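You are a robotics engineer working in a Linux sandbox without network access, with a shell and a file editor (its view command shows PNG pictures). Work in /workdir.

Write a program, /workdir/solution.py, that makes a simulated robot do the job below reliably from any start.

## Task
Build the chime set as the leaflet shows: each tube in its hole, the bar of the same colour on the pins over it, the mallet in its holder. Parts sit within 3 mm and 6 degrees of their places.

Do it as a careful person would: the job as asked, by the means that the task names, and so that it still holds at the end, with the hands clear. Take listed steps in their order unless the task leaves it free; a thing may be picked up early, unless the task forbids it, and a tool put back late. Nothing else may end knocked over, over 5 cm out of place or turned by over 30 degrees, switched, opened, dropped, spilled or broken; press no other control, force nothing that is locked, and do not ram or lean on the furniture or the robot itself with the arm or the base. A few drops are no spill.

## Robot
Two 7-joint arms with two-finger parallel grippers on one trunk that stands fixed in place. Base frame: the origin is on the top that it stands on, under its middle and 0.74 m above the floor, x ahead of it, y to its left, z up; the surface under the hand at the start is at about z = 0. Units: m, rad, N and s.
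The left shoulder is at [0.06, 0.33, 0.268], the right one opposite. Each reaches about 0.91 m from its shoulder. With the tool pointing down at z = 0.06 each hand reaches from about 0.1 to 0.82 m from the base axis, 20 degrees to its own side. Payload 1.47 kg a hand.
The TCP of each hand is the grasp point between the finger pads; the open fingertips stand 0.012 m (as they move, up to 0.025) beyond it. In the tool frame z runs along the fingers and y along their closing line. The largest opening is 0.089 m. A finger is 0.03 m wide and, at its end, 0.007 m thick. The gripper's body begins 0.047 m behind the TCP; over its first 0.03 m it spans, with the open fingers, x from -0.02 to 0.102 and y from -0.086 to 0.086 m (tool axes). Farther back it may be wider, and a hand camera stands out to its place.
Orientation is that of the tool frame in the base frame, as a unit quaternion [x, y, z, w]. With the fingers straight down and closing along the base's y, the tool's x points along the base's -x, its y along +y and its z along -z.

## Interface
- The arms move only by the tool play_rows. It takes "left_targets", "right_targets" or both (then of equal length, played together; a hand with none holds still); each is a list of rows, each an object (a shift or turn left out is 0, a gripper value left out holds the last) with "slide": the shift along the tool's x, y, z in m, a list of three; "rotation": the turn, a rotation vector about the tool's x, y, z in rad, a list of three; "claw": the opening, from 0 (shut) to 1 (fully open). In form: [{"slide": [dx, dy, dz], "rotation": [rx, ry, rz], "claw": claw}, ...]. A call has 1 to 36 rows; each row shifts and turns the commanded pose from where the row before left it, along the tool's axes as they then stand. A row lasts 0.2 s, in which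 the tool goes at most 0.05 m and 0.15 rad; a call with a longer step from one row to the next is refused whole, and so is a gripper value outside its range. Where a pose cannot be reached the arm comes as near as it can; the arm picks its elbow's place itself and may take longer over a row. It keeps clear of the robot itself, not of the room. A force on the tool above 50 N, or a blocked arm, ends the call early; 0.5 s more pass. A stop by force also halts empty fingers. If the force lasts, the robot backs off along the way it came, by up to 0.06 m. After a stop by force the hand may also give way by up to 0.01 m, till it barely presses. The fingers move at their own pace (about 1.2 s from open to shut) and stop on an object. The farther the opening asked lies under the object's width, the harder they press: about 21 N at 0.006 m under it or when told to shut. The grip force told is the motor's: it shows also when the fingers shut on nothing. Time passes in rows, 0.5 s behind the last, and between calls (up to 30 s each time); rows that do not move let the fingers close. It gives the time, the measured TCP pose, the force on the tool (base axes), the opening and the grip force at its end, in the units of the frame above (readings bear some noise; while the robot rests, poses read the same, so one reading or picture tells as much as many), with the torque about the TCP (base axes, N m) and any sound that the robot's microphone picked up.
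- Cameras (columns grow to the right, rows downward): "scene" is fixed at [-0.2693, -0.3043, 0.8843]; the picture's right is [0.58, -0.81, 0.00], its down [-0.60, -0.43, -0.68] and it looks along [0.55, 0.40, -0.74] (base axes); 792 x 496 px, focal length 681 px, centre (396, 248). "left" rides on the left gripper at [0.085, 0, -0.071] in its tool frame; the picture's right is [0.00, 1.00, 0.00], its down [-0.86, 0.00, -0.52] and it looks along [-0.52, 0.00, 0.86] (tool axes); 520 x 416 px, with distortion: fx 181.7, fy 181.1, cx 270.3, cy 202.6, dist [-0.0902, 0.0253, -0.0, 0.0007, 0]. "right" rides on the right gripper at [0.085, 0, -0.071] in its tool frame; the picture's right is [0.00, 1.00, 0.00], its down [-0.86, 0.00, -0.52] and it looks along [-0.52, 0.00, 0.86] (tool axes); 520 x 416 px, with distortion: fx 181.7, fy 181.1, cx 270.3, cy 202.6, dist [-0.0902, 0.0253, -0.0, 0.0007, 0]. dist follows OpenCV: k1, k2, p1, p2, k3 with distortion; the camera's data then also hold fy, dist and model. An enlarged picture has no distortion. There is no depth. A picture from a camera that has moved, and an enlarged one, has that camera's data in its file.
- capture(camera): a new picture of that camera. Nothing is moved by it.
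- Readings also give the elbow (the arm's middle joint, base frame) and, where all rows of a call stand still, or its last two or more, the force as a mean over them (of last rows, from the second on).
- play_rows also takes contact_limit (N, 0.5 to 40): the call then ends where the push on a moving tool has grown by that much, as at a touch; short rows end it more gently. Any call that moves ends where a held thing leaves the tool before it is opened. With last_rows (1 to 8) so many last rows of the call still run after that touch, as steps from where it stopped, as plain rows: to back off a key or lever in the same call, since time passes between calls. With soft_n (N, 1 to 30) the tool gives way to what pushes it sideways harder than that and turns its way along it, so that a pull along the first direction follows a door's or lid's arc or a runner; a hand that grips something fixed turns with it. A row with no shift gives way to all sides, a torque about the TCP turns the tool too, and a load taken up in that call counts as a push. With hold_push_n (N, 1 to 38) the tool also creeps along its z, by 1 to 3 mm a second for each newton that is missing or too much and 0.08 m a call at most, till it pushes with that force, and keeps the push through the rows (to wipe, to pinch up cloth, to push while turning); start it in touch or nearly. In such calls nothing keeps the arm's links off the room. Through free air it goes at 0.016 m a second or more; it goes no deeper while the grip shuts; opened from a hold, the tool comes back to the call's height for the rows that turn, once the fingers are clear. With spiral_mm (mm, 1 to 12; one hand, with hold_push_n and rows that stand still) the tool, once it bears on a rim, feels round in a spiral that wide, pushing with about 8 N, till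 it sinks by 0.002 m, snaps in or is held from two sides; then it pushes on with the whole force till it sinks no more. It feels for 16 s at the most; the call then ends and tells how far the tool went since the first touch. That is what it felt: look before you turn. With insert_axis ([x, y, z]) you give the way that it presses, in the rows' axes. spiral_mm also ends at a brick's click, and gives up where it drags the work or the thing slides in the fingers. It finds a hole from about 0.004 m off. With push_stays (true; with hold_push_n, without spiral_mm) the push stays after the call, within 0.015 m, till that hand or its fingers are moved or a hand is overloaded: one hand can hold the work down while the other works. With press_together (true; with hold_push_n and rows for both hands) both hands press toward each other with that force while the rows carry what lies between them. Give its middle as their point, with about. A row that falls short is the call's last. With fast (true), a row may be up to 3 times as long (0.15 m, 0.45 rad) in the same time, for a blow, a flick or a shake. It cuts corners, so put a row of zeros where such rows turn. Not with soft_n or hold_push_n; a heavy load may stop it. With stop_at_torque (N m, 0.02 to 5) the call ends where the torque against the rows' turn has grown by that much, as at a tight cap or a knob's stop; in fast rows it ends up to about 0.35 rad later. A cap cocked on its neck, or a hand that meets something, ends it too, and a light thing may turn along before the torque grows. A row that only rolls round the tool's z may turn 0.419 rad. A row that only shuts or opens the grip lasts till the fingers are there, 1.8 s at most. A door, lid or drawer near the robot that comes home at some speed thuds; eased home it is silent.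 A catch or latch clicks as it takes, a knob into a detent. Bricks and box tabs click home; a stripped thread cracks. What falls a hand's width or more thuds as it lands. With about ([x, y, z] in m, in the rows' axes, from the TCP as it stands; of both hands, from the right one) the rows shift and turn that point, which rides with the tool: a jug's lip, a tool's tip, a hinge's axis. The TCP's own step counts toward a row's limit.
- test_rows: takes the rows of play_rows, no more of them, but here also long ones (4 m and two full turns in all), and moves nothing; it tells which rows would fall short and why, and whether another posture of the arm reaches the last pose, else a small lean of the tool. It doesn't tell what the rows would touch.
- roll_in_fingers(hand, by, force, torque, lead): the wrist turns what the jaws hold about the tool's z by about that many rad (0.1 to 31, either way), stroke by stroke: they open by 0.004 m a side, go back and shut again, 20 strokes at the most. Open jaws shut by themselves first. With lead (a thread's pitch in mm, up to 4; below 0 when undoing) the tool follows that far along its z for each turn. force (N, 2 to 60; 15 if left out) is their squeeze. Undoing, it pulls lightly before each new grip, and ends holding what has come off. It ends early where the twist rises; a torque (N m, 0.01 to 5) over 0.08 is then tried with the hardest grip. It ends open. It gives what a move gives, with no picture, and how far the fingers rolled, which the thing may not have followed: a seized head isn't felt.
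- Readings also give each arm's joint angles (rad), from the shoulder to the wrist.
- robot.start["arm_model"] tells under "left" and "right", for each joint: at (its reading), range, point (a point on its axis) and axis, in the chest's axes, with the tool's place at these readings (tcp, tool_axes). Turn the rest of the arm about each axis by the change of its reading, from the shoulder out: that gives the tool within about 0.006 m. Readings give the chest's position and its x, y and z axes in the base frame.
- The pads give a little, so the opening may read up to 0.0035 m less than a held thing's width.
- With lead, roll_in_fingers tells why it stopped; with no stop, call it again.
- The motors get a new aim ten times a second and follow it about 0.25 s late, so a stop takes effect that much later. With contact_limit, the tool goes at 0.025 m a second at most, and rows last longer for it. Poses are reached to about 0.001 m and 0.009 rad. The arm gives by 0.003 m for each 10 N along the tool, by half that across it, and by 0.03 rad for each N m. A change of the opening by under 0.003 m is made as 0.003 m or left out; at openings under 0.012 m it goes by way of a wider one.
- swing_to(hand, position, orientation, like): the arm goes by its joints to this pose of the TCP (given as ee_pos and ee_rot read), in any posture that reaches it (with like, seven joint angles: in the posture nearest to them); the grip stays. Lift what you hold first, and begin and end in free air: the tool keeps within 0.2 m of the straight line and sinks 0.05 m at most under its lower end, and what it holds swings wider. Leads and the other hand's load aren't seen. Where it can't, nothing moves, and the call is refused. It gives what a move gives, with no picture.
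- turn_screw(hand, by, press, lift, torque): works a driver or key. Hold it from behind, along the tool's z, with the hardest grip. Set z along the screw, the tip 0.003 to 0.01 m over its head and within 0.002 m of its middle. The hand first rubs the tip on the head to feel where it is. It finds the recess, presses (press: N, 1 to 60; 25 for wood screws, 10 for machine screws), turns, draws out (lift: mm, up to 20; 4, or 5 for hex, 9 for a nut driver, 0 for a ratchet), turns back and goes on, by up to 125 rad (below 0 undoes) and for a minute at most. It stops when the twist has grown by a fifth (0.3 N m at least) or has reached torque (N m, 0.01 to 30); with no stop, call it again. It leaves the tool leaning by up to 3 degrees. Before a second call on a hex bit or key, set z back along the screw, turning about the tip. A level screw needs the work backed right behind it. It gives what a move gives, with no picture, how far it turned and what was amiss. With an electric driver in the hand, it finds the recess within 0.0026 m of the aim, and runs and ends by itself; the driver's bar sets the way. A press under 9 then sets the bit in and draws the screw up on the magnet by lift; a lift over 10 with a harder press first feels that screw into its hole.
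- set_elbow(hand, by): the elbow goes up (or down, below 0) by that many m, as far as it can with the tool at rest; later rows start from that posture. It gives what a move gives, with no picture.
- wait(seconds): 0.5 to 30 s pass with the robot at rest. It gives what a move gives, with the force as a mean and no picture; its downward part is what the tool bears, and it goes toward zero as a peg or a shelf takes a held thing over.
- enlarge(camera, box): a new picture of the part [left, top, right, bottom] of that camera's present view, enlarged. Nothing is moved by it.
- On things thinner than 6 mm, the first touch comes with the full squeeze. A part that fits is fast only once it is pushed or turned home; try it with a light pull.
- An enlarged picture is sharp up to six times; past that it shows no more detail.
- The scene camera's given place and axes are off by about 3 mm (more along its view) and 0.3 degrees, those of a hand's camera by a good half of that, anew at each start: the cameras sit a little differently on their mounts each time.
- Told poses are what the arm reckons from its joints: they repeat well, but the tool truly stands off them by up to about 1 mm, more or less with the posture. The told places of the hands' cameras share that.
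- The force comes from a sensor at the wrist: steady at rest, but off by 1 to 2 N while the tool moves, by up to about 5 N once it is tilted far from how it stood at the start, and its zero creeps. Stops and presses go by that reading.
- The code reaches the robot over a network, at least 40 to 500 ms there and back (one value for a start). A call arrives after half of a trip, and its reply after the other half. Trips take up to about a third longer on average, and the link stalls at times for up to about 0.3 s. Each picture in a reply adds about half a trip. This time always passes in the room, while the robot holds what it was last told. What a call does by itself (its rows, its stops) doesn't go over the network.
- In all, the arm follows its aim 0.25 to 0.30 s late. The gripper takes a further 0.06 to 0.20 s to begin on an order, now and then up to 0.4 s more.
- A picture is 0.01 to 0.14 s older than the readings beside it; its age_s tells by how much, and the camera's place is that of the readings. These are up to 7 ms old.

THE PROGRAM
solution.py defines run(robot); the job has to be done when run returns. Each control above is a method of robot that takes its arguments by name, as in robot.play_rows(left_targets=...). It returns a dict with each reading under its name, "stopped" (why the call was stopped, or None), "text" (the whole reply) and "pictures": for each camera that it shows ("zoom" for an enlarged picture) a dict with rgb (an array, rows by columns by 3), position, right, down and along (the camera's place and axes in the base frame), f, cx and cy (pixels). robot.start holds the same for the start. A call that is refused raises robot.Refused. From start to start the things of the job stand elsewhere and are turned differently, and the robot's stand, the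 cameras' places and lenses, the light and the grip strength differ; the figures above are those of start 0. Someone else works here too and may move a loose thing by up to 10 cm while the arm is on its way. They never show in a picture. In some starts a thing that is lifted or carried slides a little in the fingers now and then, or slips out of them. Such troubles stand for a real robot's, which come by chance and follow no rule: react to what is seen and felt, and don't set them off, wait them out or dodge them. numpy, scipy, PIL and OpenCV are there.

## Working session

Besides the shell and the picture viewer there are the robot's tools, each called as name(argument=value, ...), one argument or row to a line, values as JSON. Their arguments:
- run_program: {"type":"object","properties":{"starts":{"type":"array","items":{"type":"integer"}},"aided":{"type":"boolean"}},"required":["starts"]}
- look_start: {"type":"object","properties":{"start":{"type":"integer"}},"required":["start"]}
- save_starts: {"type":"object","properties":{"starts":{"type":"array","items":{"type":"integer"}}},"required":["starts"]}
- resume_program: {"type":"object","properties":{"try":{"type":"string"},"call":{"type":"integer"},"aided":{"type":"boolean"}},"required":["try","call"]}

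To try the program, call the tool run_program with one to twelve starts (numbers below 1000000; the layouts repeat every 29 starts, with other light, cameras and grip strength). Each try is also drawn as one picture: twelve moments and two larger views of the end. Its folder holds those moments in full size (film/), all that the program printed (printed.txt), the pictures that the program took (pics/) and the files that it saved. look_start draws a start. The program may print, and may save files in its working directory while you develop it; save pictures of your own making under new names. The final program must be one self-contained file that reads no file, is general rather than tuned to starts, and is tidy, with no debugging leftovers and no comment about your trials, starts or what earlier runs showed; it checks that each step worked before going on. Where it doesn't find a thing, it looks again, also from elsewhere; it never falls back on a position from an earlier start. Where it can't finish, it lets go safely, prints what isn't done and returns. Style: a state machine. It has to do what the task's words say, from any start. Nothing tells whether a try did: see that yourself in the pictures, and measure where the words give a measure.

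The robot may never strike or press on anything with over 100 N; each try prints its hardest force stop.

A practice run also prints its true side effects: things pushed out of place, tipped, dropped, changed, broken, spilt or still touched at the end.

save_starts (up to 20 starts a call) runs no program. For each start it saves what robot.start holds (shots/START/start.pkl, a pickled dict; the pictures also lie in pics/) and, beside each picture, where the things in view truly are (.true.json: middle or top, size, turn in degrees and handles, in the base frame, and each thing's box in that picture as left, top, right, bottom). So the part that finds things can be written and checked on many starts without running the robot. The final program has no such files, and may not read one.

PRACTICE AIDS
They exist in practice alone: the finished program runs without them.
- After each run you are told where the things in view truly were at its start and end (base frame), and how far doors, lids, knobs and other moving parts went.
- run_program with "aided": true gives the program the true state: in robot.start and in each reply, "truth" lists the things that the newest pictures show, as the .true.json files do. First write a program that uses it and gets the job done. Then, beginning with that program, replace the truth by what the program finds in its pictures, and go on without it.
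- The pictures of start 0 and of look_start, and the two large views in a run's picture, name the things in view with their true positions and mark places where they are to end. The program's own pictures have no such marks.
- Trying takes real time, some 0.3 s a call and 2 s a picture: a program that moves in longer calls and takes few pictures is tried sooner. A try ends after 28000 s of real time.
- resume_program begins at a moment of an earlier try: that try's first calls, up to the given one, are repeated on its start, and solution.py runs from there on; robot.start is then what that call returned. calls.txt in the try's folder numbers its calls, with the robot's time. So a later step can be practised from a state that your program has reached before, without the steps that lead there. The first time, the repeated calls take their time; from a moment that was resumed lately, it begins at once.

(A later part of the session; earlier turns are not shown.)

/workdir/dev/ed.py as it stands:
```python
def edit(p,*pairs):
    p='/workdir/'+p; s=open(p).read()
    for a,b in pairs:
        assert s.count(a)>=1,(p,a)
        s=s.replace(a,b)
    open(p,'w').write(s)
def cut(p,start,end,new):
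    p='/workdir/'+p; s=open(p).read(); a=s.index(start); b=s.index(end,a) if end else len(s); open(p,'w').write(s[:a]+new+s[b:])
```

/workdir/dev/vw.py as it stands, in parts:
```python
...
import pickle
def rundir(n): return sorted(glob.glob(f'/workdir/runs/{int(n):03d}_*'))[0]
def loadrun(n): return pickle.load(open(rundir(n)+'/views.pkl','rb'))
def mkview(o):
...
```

View /workdir/runs/013_start5/film.png

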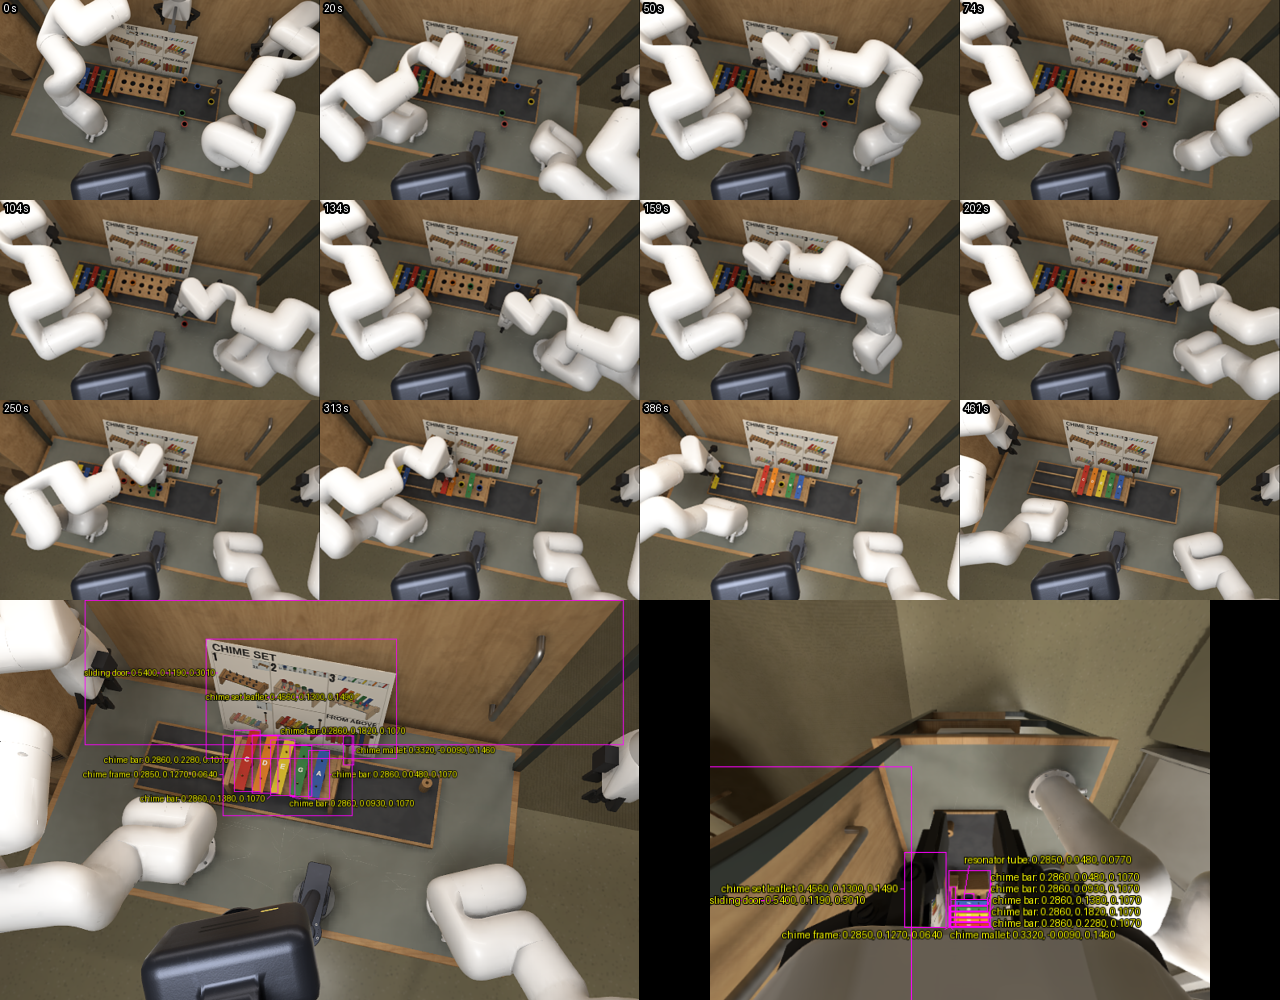

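```bash
cd /workdir; cat > dev/sm.sh <<'EOF'
#!/bin/sh
# condensed log: states on one line per pick, with notable events
grep -vE "^\[[ 0-9]*\] +(fit|goal)" $1/log.txt | awk '
/ play /{ if ($0 ~ /stopped/ && $0 !~ /as much as was asked/) {sub(/.*q\[[^]]*\] /,""); printf " <%s>", substr($0,1,90)} else if ($0 ~ /stopped/) printf "!"; next}
/ plan | NO PLAN|NO TRAVEL|NOT ALLOWED/{printf "\n%s", substr($0,1,170); next}
/elbow/{printf " e"; next}
/^\[[ 0-9]*\] [A-Z_]+/{sub(/^\[[ 0-9]*\] /,""); printf " %s", tolower($1); next}
END{print ""}'
EOF
chmod +x dev/sm.sh; for r in runs/013*; do echo $r; dev/sm.sh $r; done
```

```text
runs/013_start1
 find_frame survey
[  11    3]   NO TRAVEL right [ 279.8 -330.3  359.8] [0 0 0] [ 1.1 -1.1 -0.5  2.3 -0.5  1.9 -2.4] -> [ 280. -478.  340.] [90  0  0]
[  19   12]   NO TRAVEL right [ 279.8 -330.3  359.8] [0 0 0] [ 1.1 -1.1 -0.5  2.3 -0.5  1.9 -2.4] -> [ 280. -478.  340.] [90  0  0]
[  23   15]   NO TRAVEL right [ 279.8 -330.3  359.8] [0 0 0] [ 1.1 -1.1 -0.5  2.3 -0.5  1.9 -2.4] -> [ 280. -478.  340.] [90  0  0]
[  28   18]   NO TRAVEL right [ 279.8 -330.3  359.8] [0 0 0] [ 1.1 -1.1 -0.5  2.3 -0.5  1.9 -2.4] -> [ 280. -478.  340.] [90  0  0] choose
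[  74   43]   plan orange tube right seat at[285.3 -71.4  88.9] [-135    0   -1] w30/42 c0.1 1.0s approach grasp carry align lower release choose
[ 110   71]   plan blue tube right seat at[ 233.4 -122.7   64.9] [-135    0    0] w30/42 c0.0 1.1s approach grasp recover choose
[ 134   87]   plan blue tube right seat at[209.3 -36.   64.9] [-105    0    0] w30/42 c0.0 0.9s approach grasp carry align lower release choose
[ 168  114]   plan red tube right seat at[ 170.4 -121.7   97.9] [-120    0    0] w30/42 c0.0 0.8s approach grasp carry align lower release choose
[ 198  140]   plan green tube right seat at[ 324.6 -127.3   70.9] [-105    0    0] w30/42 c0.0 0.8s approach grasp carry align lower release choose
[ 228  165]   plan yellow tube right seat at[ 152.5 -238.3   80.9] [-135  -15    0] w30/42 c0.5 1.5s approach grasp carry align lower release choose
[ 265  189]   NO PLAN orange bar [235.5 317.8  27. ] z[-0.  -0.  57.3] yaw0.1 0.1s
[ 272  196]   plan green bar left seat at[235.3 361.6  44.6] [-180    0    0] w26/38 c1.7 7.8s approach grasp carry align lower release choose
[ 317  220]   plan orange bar left seat at[235.5 322.1  42.4] [-180    0   14] w26/38 c4.4 0.5s approach grasp carry align lower release e choose
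[ 356  245]   plan red bar left seat at[235.4 405.8  44.7] [-180    0    0] w26/38 c1.6 1.0s approach grasp carry align lower release choose
[ 386  268]   plan blue bar left seat at[235.2 449.8  44.6] [-180    0    0] w26/38 c1.7 0.7s approach grasp carry align lower release choose
[ 416  293]   plan yellow bar left seat at[235.2 493.8  44.6] [180   0   0] w26/38 c0.0 0.6s approach grasp carry align lower release choose
[ 447  322]   plan mallet right seat at[ 290.3 -221.   186.2] [-165    0    0] w24/36 c0.0 3.7s approach grasp carry align lower release choose check recover choose check recover choose check finish
runs/013_start3
 find_frame survey choose
[  83   48]   plan blue tube right seat at[144.5 -72.9  64.9] [-105    0    0] w30/42 c0.0 1.2s approach grasp carry align lower release recover choose
[ 127   81]   plan orange tube right seat at[299.8 -91.6  89. ] [-120    0    0] w30/42 c0.0 1.1s approach grasp carry align lower release choose
[ 159  108]   plan green tube right seat at[ 206.7 -122.9   71. ] [-120    0    0] w30/42 c0.0 1.0s approach grasp carry align lower release recover choose
[ 191  136]   plan red tube right seat at[ 136.5 -130.1   98. ] [-105    0    0] w30/42 c0.0 1.0s approach grasp carry align lower release choose
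[ 229  165]   plan yellow tube right seat at[ 241.9 -255.2   81. ] [180   0   0] w30/42 c0.1 1.3s approach grasp carry align lower release choose
[ 270  192]   NO PLAN orange bar [236.  319.2  27. ] z[ 0.  -0.  57.3] yaw0.2 0.1s
[ 279  197]   plan green bar left seat at[235.8 363.1  44.6] [-180    0    0] w26/38 c1.7 8.7s approach grasp carry align lower release choose
[ 323  223]   plan orange bar left seat at[236.  323.5  42.4] [-180    0   14] w26/38 c4.3 0.9s approach grasp carry align lower release e choose
[ 360  250]   plan red bar left seat at[235.9 407.3  44.7] [-180    0    0] w26/38 c1.6 0.7s approach grasp carry align lower release choose
[ 391  272]   plan blue bar left seat at[235.6 451.3  44.6] [-180    0    0] w26/38 c1.6 0.9s approach grasp carry align lower! release choose
[ 424  298]   plan yellow bar left seat at[235.5 495.5  44.6] [-180    0    0] w26/38 c0.0 0.5s approach grasp carry align lower release choose
[ 456  330]   plan mallet right seat at[ 290.5 -218.5  186.2] [-150    0    0] w24/36 c0.0 3.9s approach grasp carry align lower release choose check finish
runs/013_start4
 find_frame survey choose
[  99   66]   plan orange tube right seat at[302.2 -17.6  89. ] [-135    0    0] w30/42 c0.0 1.4s approach grasp carry align lower release choose
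[ 141  104]   plan red tube right seat at[234.1 -79.6  97.9] [-120    0    0] w30/42 c0.0 1.0s approach grasp carry align lower release choose
[ 176  137]   plan yellow tube right seat at[ 298.1 -230.9   69. ] [-165    0    0] w30/42 c0.0 1.1s approach grasp carry align lower release choose
[ 213  170]     NOT ALLOWED right [249.3 -93.   59.5] [-90  60   0] right hand would fall short: row 3, 4, 5, 6, 7, 8, 9, 10, 11 (row 3: the arm would meet the other arm;
[ 218  170]     NOT ALLOWED right [249.3 -58.   59.5] [-90  60   0] right hand would fall short: row 3, 4, 5, 6, 7, 8, 9, 10, 11 (row 3: the arm would meet the other arm;
[ 221  170]     NOT ALLOWED right [249.3 -92.7  60.8] [-90  53   0] right hand would fall short: row 3, 4, 5, 6, 7, 8, 9, 10 (row 3: the arm would meet the other arm; sho
[ 225  170]     NOT ALLOWED right [249.3 -57.7  60.8] [-90  53   0] right hand would fall short: row 3, 4, 5, 6, 7, 8, 9, 10, 11 (row 3: the arm would meet the other arm;
[ 229  170]     NOT ALLOWED right [249.3 -92.7  60.8] [ 90 -53   0] right hand would fall short: row 2, 3, 4, 5, 6, 7, 8 (row 2: the arm would meet the other arm; short b
[ 233  170]     NOT ALLOWED right [ 222.3 -160.6   60.8] [120 -53   0] right hand would fall short: row 2, 3, 4, 5, 6, 7, 8 (row 2: the arm would meet the other arm; shor
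[ 237  170]     NOT ALLOWED right [249.3 -92.3  62.3] [-90  45   0] right hand would fall short: row 5, 6, 7, 8, 9, 10, 11, 12 (row 5: the arm would meet the other arm; s
[ 241  170]     NOT ALLOWED right [249.3 -57.3  62.3] [-90  45   0] right hand would fall short: row 5, 6, 7, 8, 9, 10, 11, 12 (row 5: the arm would meet the other arm; s
[ 245  170]     NOT ALLOWED right [249.3 -93.   59.5] [-90  60   0] right hand would fall short: row 3, 4, 5, 6, 7, 8, 9, 10, 11 (row 3: the arm would meet the other arm;
[ 250  170]     NOT ALLOWED right [249.3 -58.   59.5] [-90  60   0] right hand would fall short: row 3, 4, 5, 6, 7, 8, 9, 10, 11 (row 3: the arm would meet the other arm;
[ 254  170]     NOT ALLOWED right [ 222.1 -160.2   62.3] [120 -45   0] right hand would fall short: row 2, 3, 4, 5, 6, 7, 8 (row 2: the arm would meet the other arm; shor
[ 257  170]     NOT ALLOWED right [ 222.1 -195.2   62.3] [120 -45   0] right hand would fall short: row 2, 3, 4, 5, 6, 7, 8 (row 2: the arm would meet the other arm; shor
[ 262  170]     NOT ALLOWED right [249.3 -92.7  60.8] [-90  53   0] right hand would fall short: row 3, 4, 5, 6, 7, 8, 9, 10 (row 3: the arm would meet the other arm; sho
[ 267  170]     NOT ALLOWED right [249.3 -57.7  60.8] [-90  53   0] right hand would fall short: row 3, 4, 5, 6, 7, 8, 9, 10, 11 (row 3: the arm would meet the other arm;
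[ 269  170]     NOT ALLOWED right [ 232.9 -111.6   59.5] [180  60   0] right hand would fall short: row 4, 5, 6, 7, 8 (row 4: joint 2, 4 at its end (1 is at the shoulder)
[ 271  170]     NOT ALLOWED right [232.9 -76.6  59.5] [180  60   0] right hand would fall short: row 4, 5, 6, 7, 8 (row 4: joint 2, 4 at its end (1 is at the shoulder); s
[ 273  170]     NOT ALLOWED right [270.3 -68.6  60.8] [-30 -53   0] right hand would fall short: row 4, 5, 6, 7, 8, 9, 10 (row 4: joint 2, 4 at its end (1 is at the shoul
[ 275  170]     NOT ALLOWED right [235.3 -68.6  60.8] [-30 -53   0] right hand would fall short: row 4, 5, 6, 7, 8, 9, 10 (row 4: joint 2, 4 at its end (1 is at the shoul
[ 279  170]     NOT ALLOWED right [270.7 -68.8  62.3] [-30 -45   0] right hand would fall short: row 5, 6, 7, 8, 9, 10 (row 5: joint 2, 4 at its end (1 is at the shoulder
[ 281  170]     NOT ALLOWED right [235.7 -68.8  62.3] [-30 -45   0] right hand would fall short: row 5, 6, 7, 8, 9, 10, 11 (row 5: joint 2, 4 at its end (1 is at the shou
[ 285  170]     NOT ALLOWED right [234.2 -41.6  63.8] [180  38   0] right hand would fall short: row 5, 6, 9, 10, 11 (row 5: the arm would meet the robot's body; short by
[ 288  170]     NOT ALLOWED right [234.2 -76.6  63.8] [180  38   0] right hand would fall short: row 5, 6 (row 5: the arm would meet the robot's body; short by 0.015 m an
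[ 290  170]     NOT ALLOWED right [ 232.9 -111.6   59.5] [180  60   0] right hand would fall short: row 4, 5, 6, 7, 8 (row 4: joint 2, 4 at its end (1 is at the shoulder)
[ 292  170]     NOT ALLOWED right [232.9 -76.6  59.5] [180  60   0] right hand would fall short: row 4, 5, 6, 7, 8 (row 4: joint 2, 4 at its end (1 is at the shoulder); s
[ 296  170]     NOT ALLOWED right [234.2 -76.6  63.8] [  0 -38   0] right hand would fall short: row 3, 4, 5, 6, 7, 8, 9 (row 3: joint 2, 4 at its end (1 is at the should
[ 298  170]     NOT ALLOWED right [271.2 -69.1  63.8] [-30 -38   0] right hand would fall short: row 3, 4, 5, 6, 7, 8, 9 (row 3: joint 2, 4 at its end (1 is at the should
[ 308  170]     NOT ALLOWED right [ 214.3 -200.    44.6] [90 -3  0] right hand would fall short: row 3, 4, 5, 6, 7, 8, 9, 12 (row 3: the arm would meet the other arm; sho
[ 316  170]     NOT ALLOWED right [ 214.3 -198.8   44.6] [90  4  0] right hand would fall short: row 3, 4, 5, 6, 7, 8, 9, 13 (row 3: the arm would meet the other arm; sho
[ 324  170]     NOT ALLOWED right [ 214.3 -201.2   44.5] [ 90 -11   0] right hand would fall short: row 3, 4, 5, 6, 7, 8, 9, 10, 13, 14, 15 (row 3: the arm would meet the
[ 331  170]     NOT ALLOWED right [ 214.3 -197.6   44.5] [90 12  0] right hand would fall short: row 3, 4, 5, 6, 7, 8, 9, 10, 14 (row 3: the arm would meet the other arm;
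[ 333  170]     NOT ALLOWED right [ 214.3 -201.2   44.5] [-90  11   0] right hand would fall short: row 3, 4, 5, 6, 8, 10 (row 3: the arm would meet the other arm; short 
[ 341  170]     NOT ALLOWED right [ 214.3 -202.4   44.5] [ 90 -18   0] right hand would fall short: row 3, 4, 5, 6, 7, 8, 9, 10, 14, 15 (row 3: the arm would meet the oth
[ 344  170]     NOT ALLOWED right [ 214.3 -202.4   44.5] [-90  18   0] right hand would fall short: row 2, 3, 4, 5, 6, 7, 8, 9, 10 (row 2: the arm would meet the other ar
[ 351  208]   plan green tube left lay down at[141.  125.4  32.6] [-17  -3   0] w30/42 c0.1 141.7s approach grasp carry align lower release choose
[ 394  242]   plan blue tube left lay down at[131.  -58.2  32.6] [11 -2  0] w30/42 c0.1 5.3s approach grasp carry align lower release choose
[ 421  271]   plan blue tube left stand up at[270.5 -90.8  44.5] [ 45 -26   0] w30/42 c0.9 1.4s approach grasp carry align lower release choose
[ 450  299]   plan blue tube left seat at[319.3 -76.6  65. ] [135   0   0] w30/42 c0.0 0.8s approach grasp carry align lower release choose
[ 479  327]   plan green tube left stand up at[ 215.  -205.2   44.4] [ 90 -26   0] w30/42 c0.9 1.6s approach grasp carry align lower release e choose
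[ 515  357]   plan green tube left seat at[ 216.2 -179.2   70.8] [105   0   0] w30/42 c0.0 1.4s approach grasp carry align lower release choose
[ 552  386]   NO PLAN orange bar [284.8 369.3  27. ] z[ 0.1 -0.  57.3] yaw0.1 0.1s
[ 553  386]   plan green bar left seat at[284.8 413.2  44.6] [-180    0    0] w26/38 c1.7 1.1s approach grasp carry align lower release choose
[ 595  417]   plan orange bar left seat at[284.8 373.7  42.5] [-180    0   14] w26/38 c4.2 0.8s approach grasp carry align lower release choose
[ 628  446]   plan red bar left seat at[284.6 457.5  44.7] [-180    0    0] w26/38 c1.6 0.8s approach grasp carry align lower release choose
[ 664  474]   plan blue bar left seat at[284.5 501.6  44.6] [-180    0    0] w26/38 c1.7 0.6s approach grasp carry align lower release choose
[ 701  503]   plan yellow bar left seat at[284.5 545.8  44.7] [-180    0    0] w26/38 c0.0 0.9s approach grasp carry align lower release choose
[ 739  538]   plan mallet right seat at[ 339.6 -169.8  186.2] [-150    0    0] w24/36 c0.0 4.4s approach grasp carry align lower release choose check finish
runs/013_start5
 find_frame survey choose
[  92   62]   plan orange tube right seat at[361.7 -64.9  89. ] [-120    0    0] w30/42 c0.0 1.0s approach grasp carry align lower release choose
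[ 137   99]   plan green tube right seat at[193.4 -84.4  70.9] [-120    0    0] w30/42 c0.0 1.2s approach grasp carry align lower release choose
[ 170  129]   plan red tube right seat at[ 138.4 -104.7   85.9] [-105    0    0] w30/42 c0.0 1.1s approach grasp carry align lower release choose
[ 208  162]   plan blue tube right seat at[ 350.9 -136.1   64.9] [-165    0    0] w30/42 c0.0 1.3s approach grasp carry align lower release choose
[ 245  193]   plan yellow tube right seat at[ 277.9 -213.6   81. ] [-150    0    0] w30/42 c0.0 1.7s approach grasp carry align lower release choose
[ 297  225]   NO PLAN orange bar [284.3 318.7  27. ] z[-0.1 -0.  57.3] yaw0.0 0.1s
[ 306  232]   plan green bar left seat at[284.2 362.2  44.6] [-180    0    0] w26/38 c1.8 9.2s approach grasp carry align lower release e choose
[ 356  264]   plan orange bar left seat at[284.3 323.1  42.4] [-180    0   14] w26/38 c4.3 0.9s approach grasp carry align lower release choose
[ 390  296]   plan red bar left seat at[284.2 406.6  44.6] [-180    0    0] w26/38 c1.6 0.9s approach grasp carry align lower release choose
[ 424  325]   plan blue bar left seat at[284.  450.7  44.6] [180   0   0] w26/38 c1.7 1.0s approach grasp carry align lower release choose
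[ 457  356]   plan yellow bar left seat at[284.1 494.7  44.6] [180   0   0] w26/38 c0.0 0.8s approach grasp carry <stopped in row 6 (left hand): the held thing left the tool; the commanded pose is now the > recover choose
[ 479  377]   plan yellow bar left seat at[284.7 491.7  44.6] [-180    0    0] w26/38 c0.0 0.9s approach grasp carry align lower release choose
[ 521  415]   plan mallet right seat at[ 339.6 -220.2  186.2] [-165    0    0] w24/36 c0.0 4.5s approach grasp carry align lower release choose check finish
```

```bash
cd /workdir; for r in runs/013_start1 runs/013_start5; do echo $r; sed -n '/plan mallet/,$p' $r/log.txt | cut -c1-190 | sed 's/ q\[.*\]//' ; done
```

```text
runs/013_start1
[ 447  322]   plan mallet right seat at[ 290.3 -221.   186.2] [-165    0    0] w24/36 c0.0 3.7s
[ 447  322] APPROACH mallet
[ 452  328]     play right n22  -> [ 289.8 -221.3  244.9] [-165.1    0.2    0.3] gap35.2 F[ 0.1  0.  -0.3] 
[ 453  328]     fit v60 mallet q0.94 n64 [ 289.9 -221.4  177. ] z[-0.2  0.  57.3] yaw0.3 d[-0.3 -0.4 -0. ]
[ 453  328] GRASP mallet
[ 454  329]     play right n2  -> [ 290.2 -221.9  214.2] [-165.1    0.1    0.2] gap35.2 F[ 0.1  0.1 -0.2] 
[ 455  331]     play right n6 6 -> [ 289.9 -221.4  189. ] [-165.1    0.2    0.3] gap35.2 F[ 0.1  0.  -0.2] 
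[ 456  331]     play right n1 6 -> [ 290.  -221.2  186.1] [-165.1    0.2    0.3] gap35.2 F[-0.1  0.  -0.1] 
[ 458  333]     play right n1  -> [ 290.  -221.2  186.2] [-165.1    0.2    0.3] gap23.6 F[ 0.1  0.  -0.1] 
[ 460  335]     play right n8  -> [ 289.7 -221.6  263.7] [-164.8    0.1    0. ] gap23.6 F[ 0.   0.2 -0.5] 
[ 460  335] CARRY mallet
[ 463  338]     play right n11  -> [284.5 -33.2 281.6] [-179.8    0.    -0.1] gap23.6 F[-0.1  0.8 -0.6] 
[ 463  338] ALIGN mallet
[ 463  338]     fit v61 mallet q0.93 n87 [284.5 -34.6 273.1] z[ 0.2 -0.8 57.3] yaw-14.5 d[ 0.1 -1.4  0.7]
[ 463  338]     fit v61 frame q0.80 n28 [234.5 136.3  86.6] z[ 0.  -0.  57.3] yaw0.1 d[-0.  -1.5 -0. ]
[ 463  338] LOWER mallet
[ 463  338]   goal seat [284.7 -11.1 230. ] [-179.9    0.2    0.7] rise 50 held [0.  1.4 8.5] z[  0.2   0.7 -57.3] yaw14.8
[ 465  340]     play right n3  -> [284.9 -11.1 274.6] [180.   -0.    0.5] gap23.6 F[ 0.5 -0.3 -0.4] 
[ 466  340]     play right n2 6 -> [284.4 -11.3 269.4] [-179.9    0.3    0.7] gap23.6 F[ 0.1  0.1 -0.2] 
[ 467  342]     play right n2 6 -> [284.6 -11.  265.8] [-179.9    0.3    0.7] gap23.6 F[-0.1  0.2 -0.8] 
[ 471  346]     play right n18 7 -> [285.2 -10.9 231.1] [-180.     0.3    0.7] gap23.6 F[-0.3 -0.4  3.6] 
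[ 471  346] RELEASE mallet
[ 474  347]     play right n1  -> [285.2 -11.1 231.1] [-179.9    0.3    0.7] gap31.5 F[ 0.1  0.  -0.3] 
[ 475  349]     play right n4  -> [284.6 -10.9 289.1] [-180.     0.3    0.6] gap31.5 F[-0.1  0.  -0.5] 
[ 476  349]     fit v62 mallet q0.93 n66 [285.8 -11.1 221.6] z[-0.1  0.6 57.3] yaw-14.7 d[1.  1.5 0. ]
[ 476  349] CHOOSE mallet
[ 476  349] CHECK mallet
[ 478  351]     play right n5  -> [225.   86.8 309.2] [-179.5   -0.     0. ] gap31.5 F[ 0.   0.  -0.5] 
[ 478  351]     fit v63 red bar q0.97 n92 [234.8 226.2 108.9] z[ 0.1  0.1 57.3] yaw0.2 d[ 0.1 -0.4 -0. ]
[ 479  351]     fit v64 orange bar q0.77 n88 [235.2 180.8 108.8] z[ 0.3 -0.4 57.3] yaw0.4 d[ 0.2 -1.2 -0. ]
[ 479  351]     fit v64 orange bar q0.95 n82 [235.2 182.7 107.6] z[ 0.9 11.8 56.1] yaw0.7 d[ 0.2  0.6 -1.2]
[ 479  351] RECOVER orange bar
[ 481  353]     play right n3  -> [224.8 116.4 329.8] [-179.9   -0.1    0.2] gap31.5 F[-0.4  0.4 -0.6] 
[ 483  353]     fit v66 orange bar q0.86 n86 [235.4 180.9 108.8] z[ 0.1 -0.  57.3] yaw0.4 d[ 0.9 -0.4  0. ]
[ 483  353] CHOOSE orange bar
[ 483  353] CHECK orange bar
[ 484  355]     play right n5  -> [225.3  85.4 310.4] [-179.8   -0.1   -0. ] gap31.5 F[ 0.   0.  -0.2] 
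[ 485  355]     fit v67 red bar q0.97 n92 [234.7 226.2 108.8] z[ 0.1  0.3 57.3] yaw0.2 d[-0.   0.1 -0. ]
[ 486  355]     fit v68 orange bar q0.78 n87 [235.3 181.  108.8] z[ 0.3  0.1 57.3] yaw0.4 d[-0.1  0.1  0. ]
[ 486  355]     fit v68 orange bar q0.95 n82 [235.3 182.6 108.5] z[ 0.4 12.3 56. ] yaw0.5 d[-0.1  1.6 -0.3]
[ 486  355] RECOVER orange bar
[ 487  357]     play right n3  -> [225.1 116.2 330.2] [-179.8   -0.1   -0. ] gap31.5 F[-0.4 -0.2 -0.6] 
[ 489  357]     fit v70 orange bar q0.82 n87 [235.4 181.2 108.8] z[ 0.1 -0.  57.3] yaw0.4 d[ 0.9 -0.2 -0. ]
[ 489  357] CHOOSE orange bar
[ 489  357] CHECK orange bar
[ 489  357] FINISH orange bar
[ 493  361]     play right n18  -> [ 280.3 -478.6  338. ] [89.8 -0.3  0.2] gap31.5 F[ 0.2  0.1 -0.1] 
[ 493  361] bias [(array([-1.5,  1.7,  1.4]), array([-0.,  0.,  0.])), (array([-0.4, -0.4,  0.7]), array([-0.1, -0.1, -0.1]))] frame [234.5 136.3  86.6] z[ 0.  -0.  57.3] yaw0.1
runs/013_start5
[ 521  415]   plan mallet right seat at[ 339.6 -220.2  186.2] [-165    0    0] w24/36 c0.0 4.5s
[ 521  415] APPROACH mallet
[ 525  421]     play right n20  -> [ 339.  -220.4  245.5] [-164.8    0.1   -0.2] gap35.9 F[ 0.7  0.3 -0.2] 
[ 526  421]     fit v60 mallet q0.94 n64 [ 339.6 -220.3  177. ] z[-0.1 -0.1 57.3] yaw0.2 d[-0.1 -0.1 -0. ]
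[ 526  421] GRASP mallet
[ 528  423]     play right n2  -> [ 339.3 -220.1  215.6] [-164.8    0.1   -0.2] gap35.9 F[ 0.7  0.4 -0.1] 
[ 530  425]     play right n6 6 -> [ 339.3 -220.   189.4] [-164.8    0.1   -0.2] gap35.9 F[ 0.8  0.5 -0.1] 
[ 532  427]     play right n1 6 -> [ 339.3 -220.6  186.5] [-164.8    0.2    0.3] gap35.9 F[ 0.7  0.4 -0.5] 
[ 534  429]     play right n1  -> [ 339.  -220.7  186.5] [-165.1    0.1    0.4] gap23.8 F[ 0.5  0.2 -0.2] 
[ 537  432]     play right n8  -> [ 339.  -221.   264.5] [-164.9    0.3   -0.3] gap23.8 F[ 0.4  0.3 -0.8] 
[ 537  432] CARRY mallet
[ 541  435]     play right n10  -> [334.1 -33.1 281.3] [180.   -0.    0.2] gap23.8 F[ 0.5  0.3 -0.1] 
[ 541  435] ALIGN mallet
[ 543  435]     fit v61 mallet q0.89 n88 [335.2 -34.  275. ] z[ 0.4 -0.1 57.3] yaw-14.9 d[ 1.1 -0.8  2.9]
[ 543  435]     fit v61 frame q0.86 n25 [284.7 137.6  86.7] z[ 0.  -0.  57.3] yaw0.0 d[ 0.3 -0.2 -0. ]
[ 543  435] LOWER mallet
[ 543  435]   goal seat [333.6 -10.5 228. ] [-180.     0.4    0.3] rise 50 held [1.1 0.8 6.3] z[  0.4   0.3 -57.3] yaw14.9
[ 545  437]     play right n3  -> [333.9 -10.9 272.3] [-179.9    0.5    0.2] gap23.8 F[ 0.6  0.3 -0.4] 
[ 547  439]     play right n2 6 -> [333.8 -11.  267.2] [-179.9    0.3    0.2] gap23.8 F[ 0.7  0.4 -0.5] 
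[ 548  440]     play right n2 6 -> [333.9 -10.9 263.6] [-179.9    0.3    0.2] gap23.8 F[ 0.7  0.3 -0.5] 
[ 553  445]     play right n18 7 -> [333.5 -10.4 228.9] [179.8   0.5   0.5] gap23.8 F[ 0.4 -0.2  2.7] 
[ 553  445] RELEASE mallet
[ 557  446]     play right n1  -> [333.6 -10.3 226.5] [179.8   0.5   0.5] gap31.6 F[ 0.7  0.4 -0.1] 
[ 558  448]     play right n4  -> [333.3 -10.1 287.3] [179.8   0.6   0.3] gap31.6 F[ 0.7  0.3 -0.4] 
[ 559  448]     fit v62 mallet q0.91 n68 [329.1  -7.6 221.7] z[-0.2  1.1 57.3] yaw-14.9 d[-5.6  3.8  0. ]
[ 559  448] CHOOSE mallet
[ 559  448] CHECK mallet
[ 562  451]     play right n5  -> [275.   88.3 309.9] [179.8   0.    0.2] gap31.6 F[0.7 0.6 0.1] 
[ 564  451]     fit v63 red bar q0.96 n90 [285.  227.8 108.8] z[ 0.2  0.2 57.3] yaw0.7 d[-0.   0.4  0. ]
[ 565  451]     fit v64 orange bar q0.77 n88 [285.  182.3 108.9] z[ 0.3 -0.1 57.3] yaw0.2 d[ 0.1 -0.  -0. ]
[ 565  451]     fit v64 orange bar q0.77 n87 [285.  182.4 108.7] z[ 0.5  0.9 57.3] yaw0.3 d[ 0.1  0.1 -0.2]
[ 567  451]     fit v65 yellow bar q0.96 n85 [284.9 137.8 108.7] z[-0.1 -0.1 57.3] yaw-0.4 d[ 0.3  0.1 -0. ]
[ 568  451]     fit v66 green bar q0.95 n79 [285.5  93.2 108.7] z[ 0.2  0.  57.3] yaw0.3 d[ 0.3  0.2 -0.1]
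[ 570  451]     fit v67 blue bar q0.87 n77 [285.5  47.8 108.8] z[-0.2  0.1 57.3] yaw0.0 d[ 0.6 -0.2 -0.1]
[ 571  451]     fit v68 mallet q0.94 n66 [329.5  -7.9 221.7] z[-1.8  1.4 57.3] yaw-9.7 d[ 0.4 -0.3  0. ]
[ 571  451] FINISH mallet
[ 578  460]     play right n16  -> [ 281.  -479.1  338.9] [90.2  0.  -0.2] gap31.6 F[ 0.7  0.5 -0.3] 
[ 578  460] bias [(array([ 0.1, -0.1, -1.5]), array([-0.2, -0.1, -0.1])), (array([-0.8,  0.7,  3.4]), array([-0.1,  0.1,  0.1]))] frame [284.7 137.6  86.7] z[ 0.  -0.  57.3] yaw0.0
```

```bash
cd /workdir; python3 - <<'EOF'
import sys; sys.path.insert(0,'dev')
from ed import *
edit('dev/vw.py',("def rundir(n): return sorted(glob.glob(f'/workdir/runs/{int(n):03d}_*'))[0]","def rundir(n):\n    a,_,b=str(n).partition('.'); return sorted(glob.glob(f'/workdir/runs/{int(a):03d}_start{b or \"*\"}'))[0]"))
EOF
for r in runs/013_start1 runs/013_start3; do echo $r; sed -n '/plan orange bar/,/plan red bar/p' $r/log.txt | cut -c1-190 | sed 's/ q\[.*\]//' ; done; grep -n "orange bar q" runs/013_start[345]/log.txt | cut -c1-160; cd dev; python3 vw.py 13.1 64 66 68
```

```text
runs/013_start1
[ 317  220]   plan orange bar left seat at[235.5 322.1  42.4] [-180    0   14] w26/38 c4.4 0.5s
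[ 317  220] APPROACH orange bar
[ 321  223]     play left n12  -> [235.6 335.7 100.5] [-180.     0.1   13.9] gap38.0 F[-0.3 -0.3  0.1] 
[ 322  223]     fit v44 orange bar q0.96 n94 [234.4 317.8  27. ] z[-0.1 -0.  57.3] yaw0.1 d[-1.1  0.  -0. ]
[ 322  223] GRASP orange bar
[ 323  224]     play left n2  -> [233.9 329.5  71. ] [-180.     0.1   13.8] gap38.0 F[-0.7 -0.5 -0.2] 
[ 325  226]     play left n6 6 -> [234.5 323.   44.7] [-179.9    0.1   13.8] gap38.0 F[-0.6 -0.4  0.2] 
[ 326  227]     play left n1 6 -> [234.5 323.   42.6] [-180.     0.2   13.8] gap38.0 F[-0.4 -0.6  0. ] 
[ 329  228]     play left n1  -> [234.4 323.1  42.6] [-180.     0.2   13.8] gap26.4 F[-0.3 -0.6  0.4] 
[ 335  232]     play left n14  -> [234.  328.7 174. ] [-179.9    0.2   13.7] gap26.4 F[-0.4 -0.5 -0.7] 
[ 335  232] CARRY orange bar
[ 340  235]     play left n11  -> [235.1 163.8 152.5] [-179.9    0.2   13.7] gap26.4 F[-0.1 -0.3 -0.5] 
[ 340  235] ALIGN orange bar
[ 341  235]     fit v45 orange bar q0.82 n86 [235.  158.8 137.3] z[-0.1 -0.2 57.3] yaw0.2 d[-0.2 -0.6  0.3]
[ 341  235]     fit v45 frame q0.97 n86 [234.3 137.5  86.6] z[ 0.  -0.  57.3] yaw0.1 d[0.1 0.  0. ]
[ 341  235] LOWER orange bar
[ 341  235]   goal seat [234.4 187.5 127.9] [-179.9    0.1   13.9] rise 24.3 held [-0.2  1.2 15.9] z[  0.1  13.7 -55.6] yaw-0.0
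[ 343  236]     play left n3  -> [234.2 187.  145.5] [-179.9    0.1   13.8] gap26.4 F[-0.6 -0.3 -0.5] 
[ 344  237]     play left n2 6 -> [234.4 187.2 141.3] [-179.9    0.1   13.7] gap26.4 F[-0.6 -0.4 -0.4] 
[ 346  238]     play left n2 6 -> [234.2 187.2 138.3] [-179.9    0.1   13.7] gap26.4 F[-0.2 -0.2 -0.7] 
[ 349  241]     play left n11 7 -> [234.8 187.  127.3] [-179.9   -0.2   14.1] gap26.4 F[-0.4 -0.3 -0.5] 
[ 350  241]     fit v46 orange bar q0.93 n76 [234.7 181.8 112.2] z[ 0.5 -0.2 57.3] yaw0.1 d[ 0.2 -0.1 -0. ]
[ 350  241] RELEASE orange bar
[ 351  242]     play left n1  -> [234.8 186.9 127.1] [-179.9   -0.2   14.1] gap34.0 F[-0.8 -0.2 -0.1] 
[ 353  244]     play left n4  -> [234.1 202.3 185.1] [-179.9   -0.1   14.1] gap34.0 F[-0.2 -0.5 -0.4] 
[ 354  245]     elbow [ 1.2 -1.4 -0.7  2.9 -0.6  1.3  1.1] -> [ 0.5 -1.1 -0.1  3.   0.1  1.2  0.4] [ 0.5 -0.2  0.3]
[ 355  245]     fit v47 orange bar q0.91 n86 [235.1 182.  108.8] z[ 0.2 -0.5 57.3] yaw-0.0 d[ 0.6 -0.3 -0. ]
[ 355  245] CHOOSE orange bar
[ 356  245]   plan red bar left seat at[235.4 405.8  44.7] [-180    0    0] w26/38 c1.6 1.0s
runs/013_start3
[ 323  223]   plan orange bar left seat at[236.  323.5  42.4] [-180    0   14] w26/38 c4.3 0.9s
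[ 323  223] APPROACH orange bar
[ 327  226]     play left n12  -> [235.3 337.  101.1] [-179.7   -0.2   14. ] gap38.0 F[-0.1  0.   0.1] 
[ 328  226]     fit v44 orange bar q0.96 n94 [235.8 319.3  27. ] z[-0.1 -0.  57.3] yaw0.3 d[-0.2  0.1 -0. ]
[ 328  226] GRASP orange bar
[ 330  228]     play left n3  -> [236.3 330.8  71.4] [-179.7    0.2   13.9] gap38.0 F[ 0.   0.3 -0.4] 
[ 332  230]     play left n6 6 -> [235.7 324.9  45. ] [-179.7    0.2   13.9] gap38.0 F[-0.4  0.  -0.3] 
[ 334  231]     play left n1 6 -> [235.5 323.6  41.8] [-179.7    0.2   13.4] gap38.0 F[-0.4  0.2 -0.1] 
[ 336  232]     play left n1  -> [235.6 323.8  41.9] [-179.7    0.2   13.4] gap26.4 F[ 0.  -0.5  0.4] 
[ 341  236]     play left n14  -> [234.8 330.1 174.7] [-179.7    0.4   13.8] gap26.4 F[ 0.  -0.3 -0.8] 
[ 341  236] CARRY orange bar
[ 345  239]     play left n11  -> [235.1 166.  152.2] [-179.8   -0.    13.7] gap26.4 F[-0.1 -0.3 -0.6] 
[ 345  239] ALIGN orange bar
[ 346  239]     fit v45 orange bar q0.94 n79 [235.3 162.1 137.6] z[ 0.1  0.1 57.3] yaw0.1 d[0.2 0.4 0.9]
[ 346  239]     fit v45 frame q0.96 n88 [235.7 138.4  86.6] z[ 0.   0.  57.3] yaw0.1 d[-0.  -0.1  0. ]
[ 346  239] LOWER orange bar
[ 346  239]   goal seat [235.3 187.3 127.4] [-179.8    0.1   13.6] rise 24.3 held [ 0.2  0.4 15.1] z[  0.1  13.4 -55.7] yaw0.1
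[ 348  240]     play left n3  -> [235.1 187.3 145.1] [-179.8   -0.    13.4] gap26.4 F[-0.4 -0.2 -0.4] 
[ 349  241]     play left n2 6 -> [235.5 187.3 140.7] [-179.8   -0.    13.4] gap26.4 F[-0.1  0.1 -0.8] 
[ 350  242]     play left n1 6 -> [235.2 187.3 137.8] [-179.9   -0.    13.9] gap26.4 F[ 0.1  0.2 -1. ] 
[ 353  245]     play left n11 7 -> [235.4 187.2 126.5] [-179.8   -0.    13.4] gap26.4 F[ 0.1  0.1 -0.4] 
[ 354  245]     fit v46 orange bar q0.95 n78 [235.7 183.7 111. ] z[ 0.6  0.1 57.3] yaw0.0 d[ 0.1  0.4 -0.9]
[ 354  245] RELEASE orange bar
[ 357  247]     play left n1  -> [235.3 187.2 126.5] [-179.9   -0.    13.4] gap34.0 F[ 0.2  0.2 -0.1] 
[ 358  248]     play left n4  -> [234.7 201.1 184.7] [-179.8    0.3   13.6] gap34.0 F[ 0.  -0.2 -0.2] 
[ 359  250]     elbow [ 1.1 -1.3 -0.6  3.  -0.5  1.3  1. ] -> [ 0.7 -1.1 -0.2  3.  -0.   1.1  0.6] [ 0.  -0.1 -0.4]
[ 360  250]     fit v47 orange bar q0.94 n87 [235.8 183.1 108.8] z[ 0.5  0.2 57.3] yaw0.1 d[ 0.1 -0.6 -0. ]
[ 360  250] CHOOSE orange bar
[ 360  250]   plan red bar left seat at[235.9 407.3  44.7] [-180    0    0] w26/38 c1.6 0.7s
runs/013_start3/log.txt:20:[  43   25]     fit v5 orange bar q0.88 n94 [233.4 317.   17. ] z[ 0.1  0.  57.3] yaw0.1 d[62.3  0.1  0. ]
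runs/013_start3/log.txt:21:[  44   25]     fit v7 orange bar q0.93 n94 [236.  319.2  27. ] z[ 0.  -0.  57.3] yaw0.2 d[ 0.6 -0.2  0. ]
runs/013_start3/log.txt:224:[ 328  226]     fit v44 orange bar q0.96 n94 [235.8 319.3  27. ] z[-0.1 -0.  57.3] yaw0.3 d[-0.2  0.1 -0. ]
runs/013_start3/log.txt:234:[ 346  239]     fit v45 orange bar q0.94 n79 [235.3 162.1 137.6] z[ 0.1  0.1 57.3] yaw0.1 d[0.2 0.4 0.9]
runs/013_start3/log.txt:242:[ 354  245]     fit v46 orange bar q0.95 n78 [235.7 183.7 111. ] z[ 0.6  0.1 57.3] yaw0.0 d[ 0.1  0.4 -0.9]
runs/013_start3/log.txt:247:[ 360  250]     fit v47 orange bar q0.94 n87 [235.8 183.1 108.8] z[ 0.5  0.2 57.3] yaw0.1 d[ 0.1 -0.6 -0. ]
runs/013_start3/log.txt:362:[ 490  359]     fit v64 orange bar q0.79 n87 [235.1 184.1 108.8] z[ 0.4  0.3 57.3] yaw0.5 d[-0.7  1.  -0. ]
runs/013_start3/log.txt:363:[ 490  359]     fit v64 orange bar q0.80 n86 [235.  184.4 108.4] z[ 0.7  1.3 57.3] yaw0.6 d[-0.8  1.2 -0.5]
runs/013_start4/log.txt:20:[  54   38]     fit v5 orange bar q0.88 n94 [281.7 366.5  17. ] z[ 0.1  0.  57.3] yaw0.0 d[-65.3  -1.9   0. ]
runs/013_start4/log.txt:21:[  56   38]     fit v7 orange bar q0.89 n94 [284.8 369.3  27. ] z[ 0.1 -0.  57.3] yaw0.1 d[1.1 0.4 0. ]
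runs/013_start4/log.txt:349:[ 599  421]     fit v52 orange bar q0.96 n94 [284.8 369.4  27. ] z[-0.1 -0.  57.3] yaw0.2 d[-0.  0. -0.]
runs/013_start4/log.txt:359:[ 614  435]     fit v53 orange bar q0.93 n78 [284.6 211.6 137.4] z[-0.  -0.5 57.3] yaw0.1 d[-0.   0.7  0.5]
runs/013_start4/log.txt:367:[ 623  443]     fit v54 orange bar q0.95 n78 [285.1 233.2 111.3] z[ 0.6  0.  57.3] yaw-0.0 d[-0.1  0.  -0.3]
runs/013_start4/log.txt:371:[ 627  446]     fit v55 orange bar q0.85 n85 [284.9 232.6 108.9] z[ 0.4  0.1 57.3] yaw0.1 d[ 0.5 -0.9 -0. ]
runs/013_start4/log.txt:484:[ 778  572]     fit v72 orange bar q0.80 n88 [284.6 232.8 108.9] z[ 0.2  0.1 57.3] yaw0.3 d[-0.3  0.2 -0.1]
runs/013_start5/log.txt:20:[  46   32]     fit v5 orange bar q0.89 n94 [283.1 315.6  17. ] z[ 0.1  0.  57.3] yaw0.1 d[-64.2  -1.    0. ]
runs/013_start5/log.txt:21:[  48   32]     fit v7 orange bar q0.65 n94 [284.3 318.7  27. ] z[-0.1 -0.  57.3] yaw0.0 d[-0.8  0.7 -0. ]
runs/013_start5/log.txt:22:[  48   32]     fit v7 orange bar q0.65 n94 [284.3 318.7  27. ] z[-0.1 -0.  57.3] yaw-180.0 
runs/013_start5/log.txt:216:[ 360  269]     fit v40 orange bar q0.81 n94 [284.1 318.6  27. ] z[-0.2 -0.  57.3] yaw0.1 d[-0.2 -0.1 -0. ]
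runs/013_start5/log.txt:226:[ 375  283]     fit v41 orange bar q0.89 n79 [283.  160.  137.3] z[-0.2  0.2 57.3] yaw0.2 d[-0.3 -0.3  0.3]
runs/013_start5/log.txt:234:[ 385  292]     fit v42 orange bar q0.95 n72 [284.3 182.3 111.1] z[ 0.5 -0.2 57.3] yaw-0.0 d[-0.3 -0.3 -0.8]
runs/013_start5/log.txt:238:[ 389  296]     fit v43 orange bar q0.85 n85 [284.9 182.3 108.9] z[ 0.3 -0.2 57.3] yaw-0.2 d[ 1.1 -0.3 -0. ]
runs/013_start5/log.txt:370:[ 565  451]     fit v64 orange bar q0.77 n88 [285.  182.3 108.9] z[ 0.3 -0.1 57.3] yaw0.2 d[ 0.1 -0.  -0. ]
runs/013_start5/log.txt:371:[ 565  451]     fit v64 orange bar q0.77 n87 [285.  182.4 108.7] z[ 0.5  0.9 57.3] yaw0.3 d[ 0.1  0.1 -0.2]
```

View /workdir/view/m1.png

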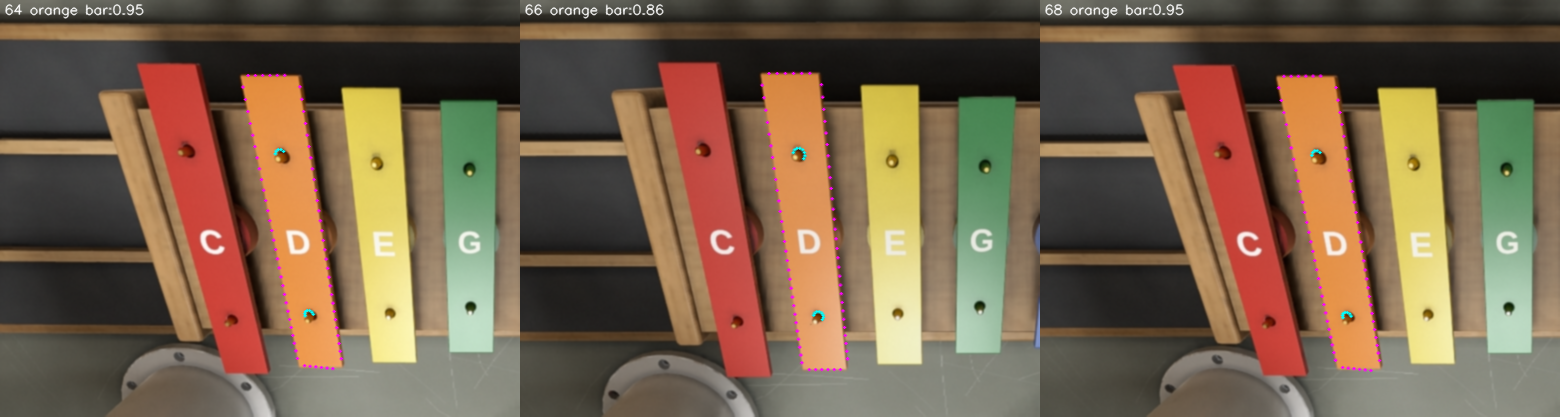

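```bash
cd /workdir; grep -B4 -A4 "RECOVER" runs/013_start3/log.txt | cut -c1-170 | sed 's/ q\[.*\]//'; for r in runs/013*; do echo $r; grep -A6 "RELEASE.*tube" $r/log.txt | grep -o "fit v[0-9]* [a-z]* tube q[0-9.]*" | tr '\n' ';'; echo; done;  grep -A12 "plan blue tube" runs/013_start1/log.txt | head -24 | cut -c1-170 | sed 's/ q\[.*\]//'
```

```text
[ 117   76] RELEASE blue tube
[ 118   77]     play right n1  -> [235.1  47.9 111.7] [179.9  -0.   -0.2] gap38.4 F[0.  0.1 0.3] 
[ 119   79]     play right n4  -> [235.   48.2 171.6] [180.   -0.1   0. ] gap38.4 F[-0.1 -0.2 -0.2] 
[ 120   79]     fit v23 blue tube q0.52 n60 [234.7  49.4  97.6] z[ 0.  -0.1 57.3] yaw-74.9 d[-0.6  0.3 -1. ]
[ 120   79] RECOVER blue tube
[ 124   81]     play right n7  -> [225.3 119.5 330.1] [180.   -0.2   0.2] gap38.4 F[-0.1  0.1 -0.2] 
[ 126   81]     fit v25 blue tube q0.73 n77 [235.3  49.4  98.5] z[-0.  -0.1 57.3] yaw0.1 d[-0.1  0.4 -0. ]
[ 126   81]     fit v25 blue tube q0.94 n57 [234.8  48.9  96.7] z[ 0.5  0.  57.3] yaw0.1 d[-0.5 -0.1 -1.9]
[ 126   81] CHOOSE blue tube
--
[ 183  131] RELEASE green tube
[ 184  132]     play right n1  -> [236.8  93.7 115.6] [-180.    -0.3   -0.1] gap38.4 F[0.3 0.4 0.2] 
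[ 185  134]     play right n4  -> [236.8  93.9 175.6] [-180.    -0.3   -0.2] gap38.4 F[0.3 0.2 0. ] 
[ 186  134]     fit v31 green tube q0.51 n60 [235.6  94.7  97.3] z[ 0.2  0.  57.3] yaw-59.9 d[ 0.4  0.5 -1.2]
[ 186  134] RECOVER green tube
[ 189  136]     play right n6  -> [224.7 119.5 329. ] [-179.8   -0.1    0.3] gap38.4 F[-0.1  0.8  0.1] 
[ 190  136]     fit v33 green tube q0.75 n77 [236.   94.8  98.5] z[-0.  -0.  57.3] yaw0.1 d[ 0.8  0.5 -0. ]
[ 190  136]     fit v33 green tube q0.90 n59 [235.6  94.6  96.7] z[ 0.6  1.2 57.3] yaw0.1 d[ 0.4  0.4 -1.8]
[ 190  136] CHOOSE green tube
runs/013_start1
fit v23 orange tube q0.92;fit v30 blue tube q0.70;fit v30 blue tube q0.89;fit v33 red tube q0.76;fit v33 red tube q0.92;fit v36 green tube q0.69;fit v36 green tube q0.89;fit v39 yellow tube q0.78;fit v39 yellow tube q0.78;
runs/013_start3
fit v23 blue tube q0.52;fit v25 blue tube q0.73;fit v28 orange tube q0.92;fit v31 green tube q0.51;fit v33 green tube q0.75;fit v36 red tube q0.79;fit v36 red tube q0.88;fit v39 yellow tube q0.70;fit v39 yellow tube q0.89;
runs/013_start4
fit v23 orange tube q0.96;fit v26 red tube q0.77;fit v26 red tube q0.89;fit v29 yellow tube q0.83;fit v32 green tube q0.92;fit v35 blue tube q0.84;fit v38 blue tube q0.94;fit v41 blue tube q0.69;fit v41 blue tube q0.90;fit v44 green tube q0.92;fit v47 green tube q0.67;fit v47 green tube q0.88;
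runs/013_start5
fit v23 orange tube q0.91;fit v26 green tube q0.69;fit v26 green tube q0.88;fit v29 red tube q0.79;fit v29 red tube q0.89;fit v32 blue tube q0.70;fit v32 blue tube q0.92;fit v35 yellow tube q0.78;fit v35 yellow tube q0.89;
[ 110   71]   plan blue tube right seat at[ 233.4 -122.7   64.9] [-135    0    0] w30/42 c0.0 1.1s
[ 110   71] APPROACH blue tube
[ 114   74]     play right n13  -> [ 233.4 -123.4  125.3] [-135.     0.     0.3] gap42.0 F[ 0.2 -0.1 -0.2] 
[ 115   74]     fit v24 blue tube q0.95 n93 [ 232.4 -122.6   54.1] z[-0.1 -0.2 57.3] yaw0.0 d[-1.   0.1  0.1]
[ 115   74] GRASP blue tube
[ 117   76]     play right n3  -> [ 232.6 -122.3   94.8] [-135.1   -0.1   -0.3] gap42.0 F[0.  0.1 0. ] 
[ 120   78]     play right n6 6 -> [ 232.2 -122.5   67.4] [-135.     0.2   -0.3] gap42.0 F[ 0.2  0.1 -0.1] 
[ 121   79]     play right n1 6 -> [ 231.5 -122.6   65. ] [-135.     0.3    0.1] gap42.0 F[0.  0.5 0. ] 
[ 123   80]     play right n1  -> [ 231.8 -122.7   65. ] [-135.     0.3    0.2] gap0.0 F[ 0.2 -0.1  0. ] 
[ 125   82]     play right n1  -> [ 231.8 -122.7   65. ] [-135.     0.3    0.2] gap42.8 F[ 0.   0.  -0.1] 
[ 127   84]     play right n5  -> [ 233.1 -123.   125.9] [-135.     0.1   -0.3] gap42.8 F[ 0.3  0.3 -0.1] 
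[ 127   84] RECOVER blue tube
[ 130   87]     play right n12  -> [226.6 -93.9 329.8] [180.   -0.1   0. ] gap42.8 F[ 0.3  0.1 -0.3] 
--
[ 134   87]   plan blue tube right seat at[209.3 -36.   64.9] [-105    0    0] w30/42 c0.0 0.9s
[ 134   87] APPROACH blue tube
[ 137   92]     play right n18  -> [209.9 -35.3 125.1] [-104.8   -0.3    0.2] gap42.8 F[-0.2  0.6  0. ] 
[ 138   92]     fit v28 blue tube q0.94 n75 [208.8 -36.   54. ] z[-0.2 -0.  57.3] yaw0.0 d[-0.5 -0.  -0. ]
[ 138   92] GRASP blue tube
[ 139   94]     play right n3  -> [208.5 -36.4  94.2] [-105.1    0.2   -0. ] gap42.8 F[0.3 0.1 0.3] 
[ 141   95]     play right n6 6 -> [208.4 -36.2  68.5] [-105.    -0.1    0.1] gap42.8 F[ 0.2  0.  -0.2] 
[ 142   96]     play right n1 6 -> [208.6 -36.2  64.6] [-105.    -0.1    0.1] gap42.8 F[0.5 0.1 0. ] 
[ 143   98]     play right n1  -> [208.6 -36.2  64.8] [-105.    -0.1    0.1] gap28.9 F[0.4 0.3 0.2] 
[ 148  101]     play right n12  -> [208.2 -36.5 181.7] [-105.     0.3    0.2] gap28.9 F[ 0.4  0.7 -0.6] 
```

```bash
cd /workdir/dev; python3 vw.py 13.3 23 25 31 36
```

```text
(no output)
```

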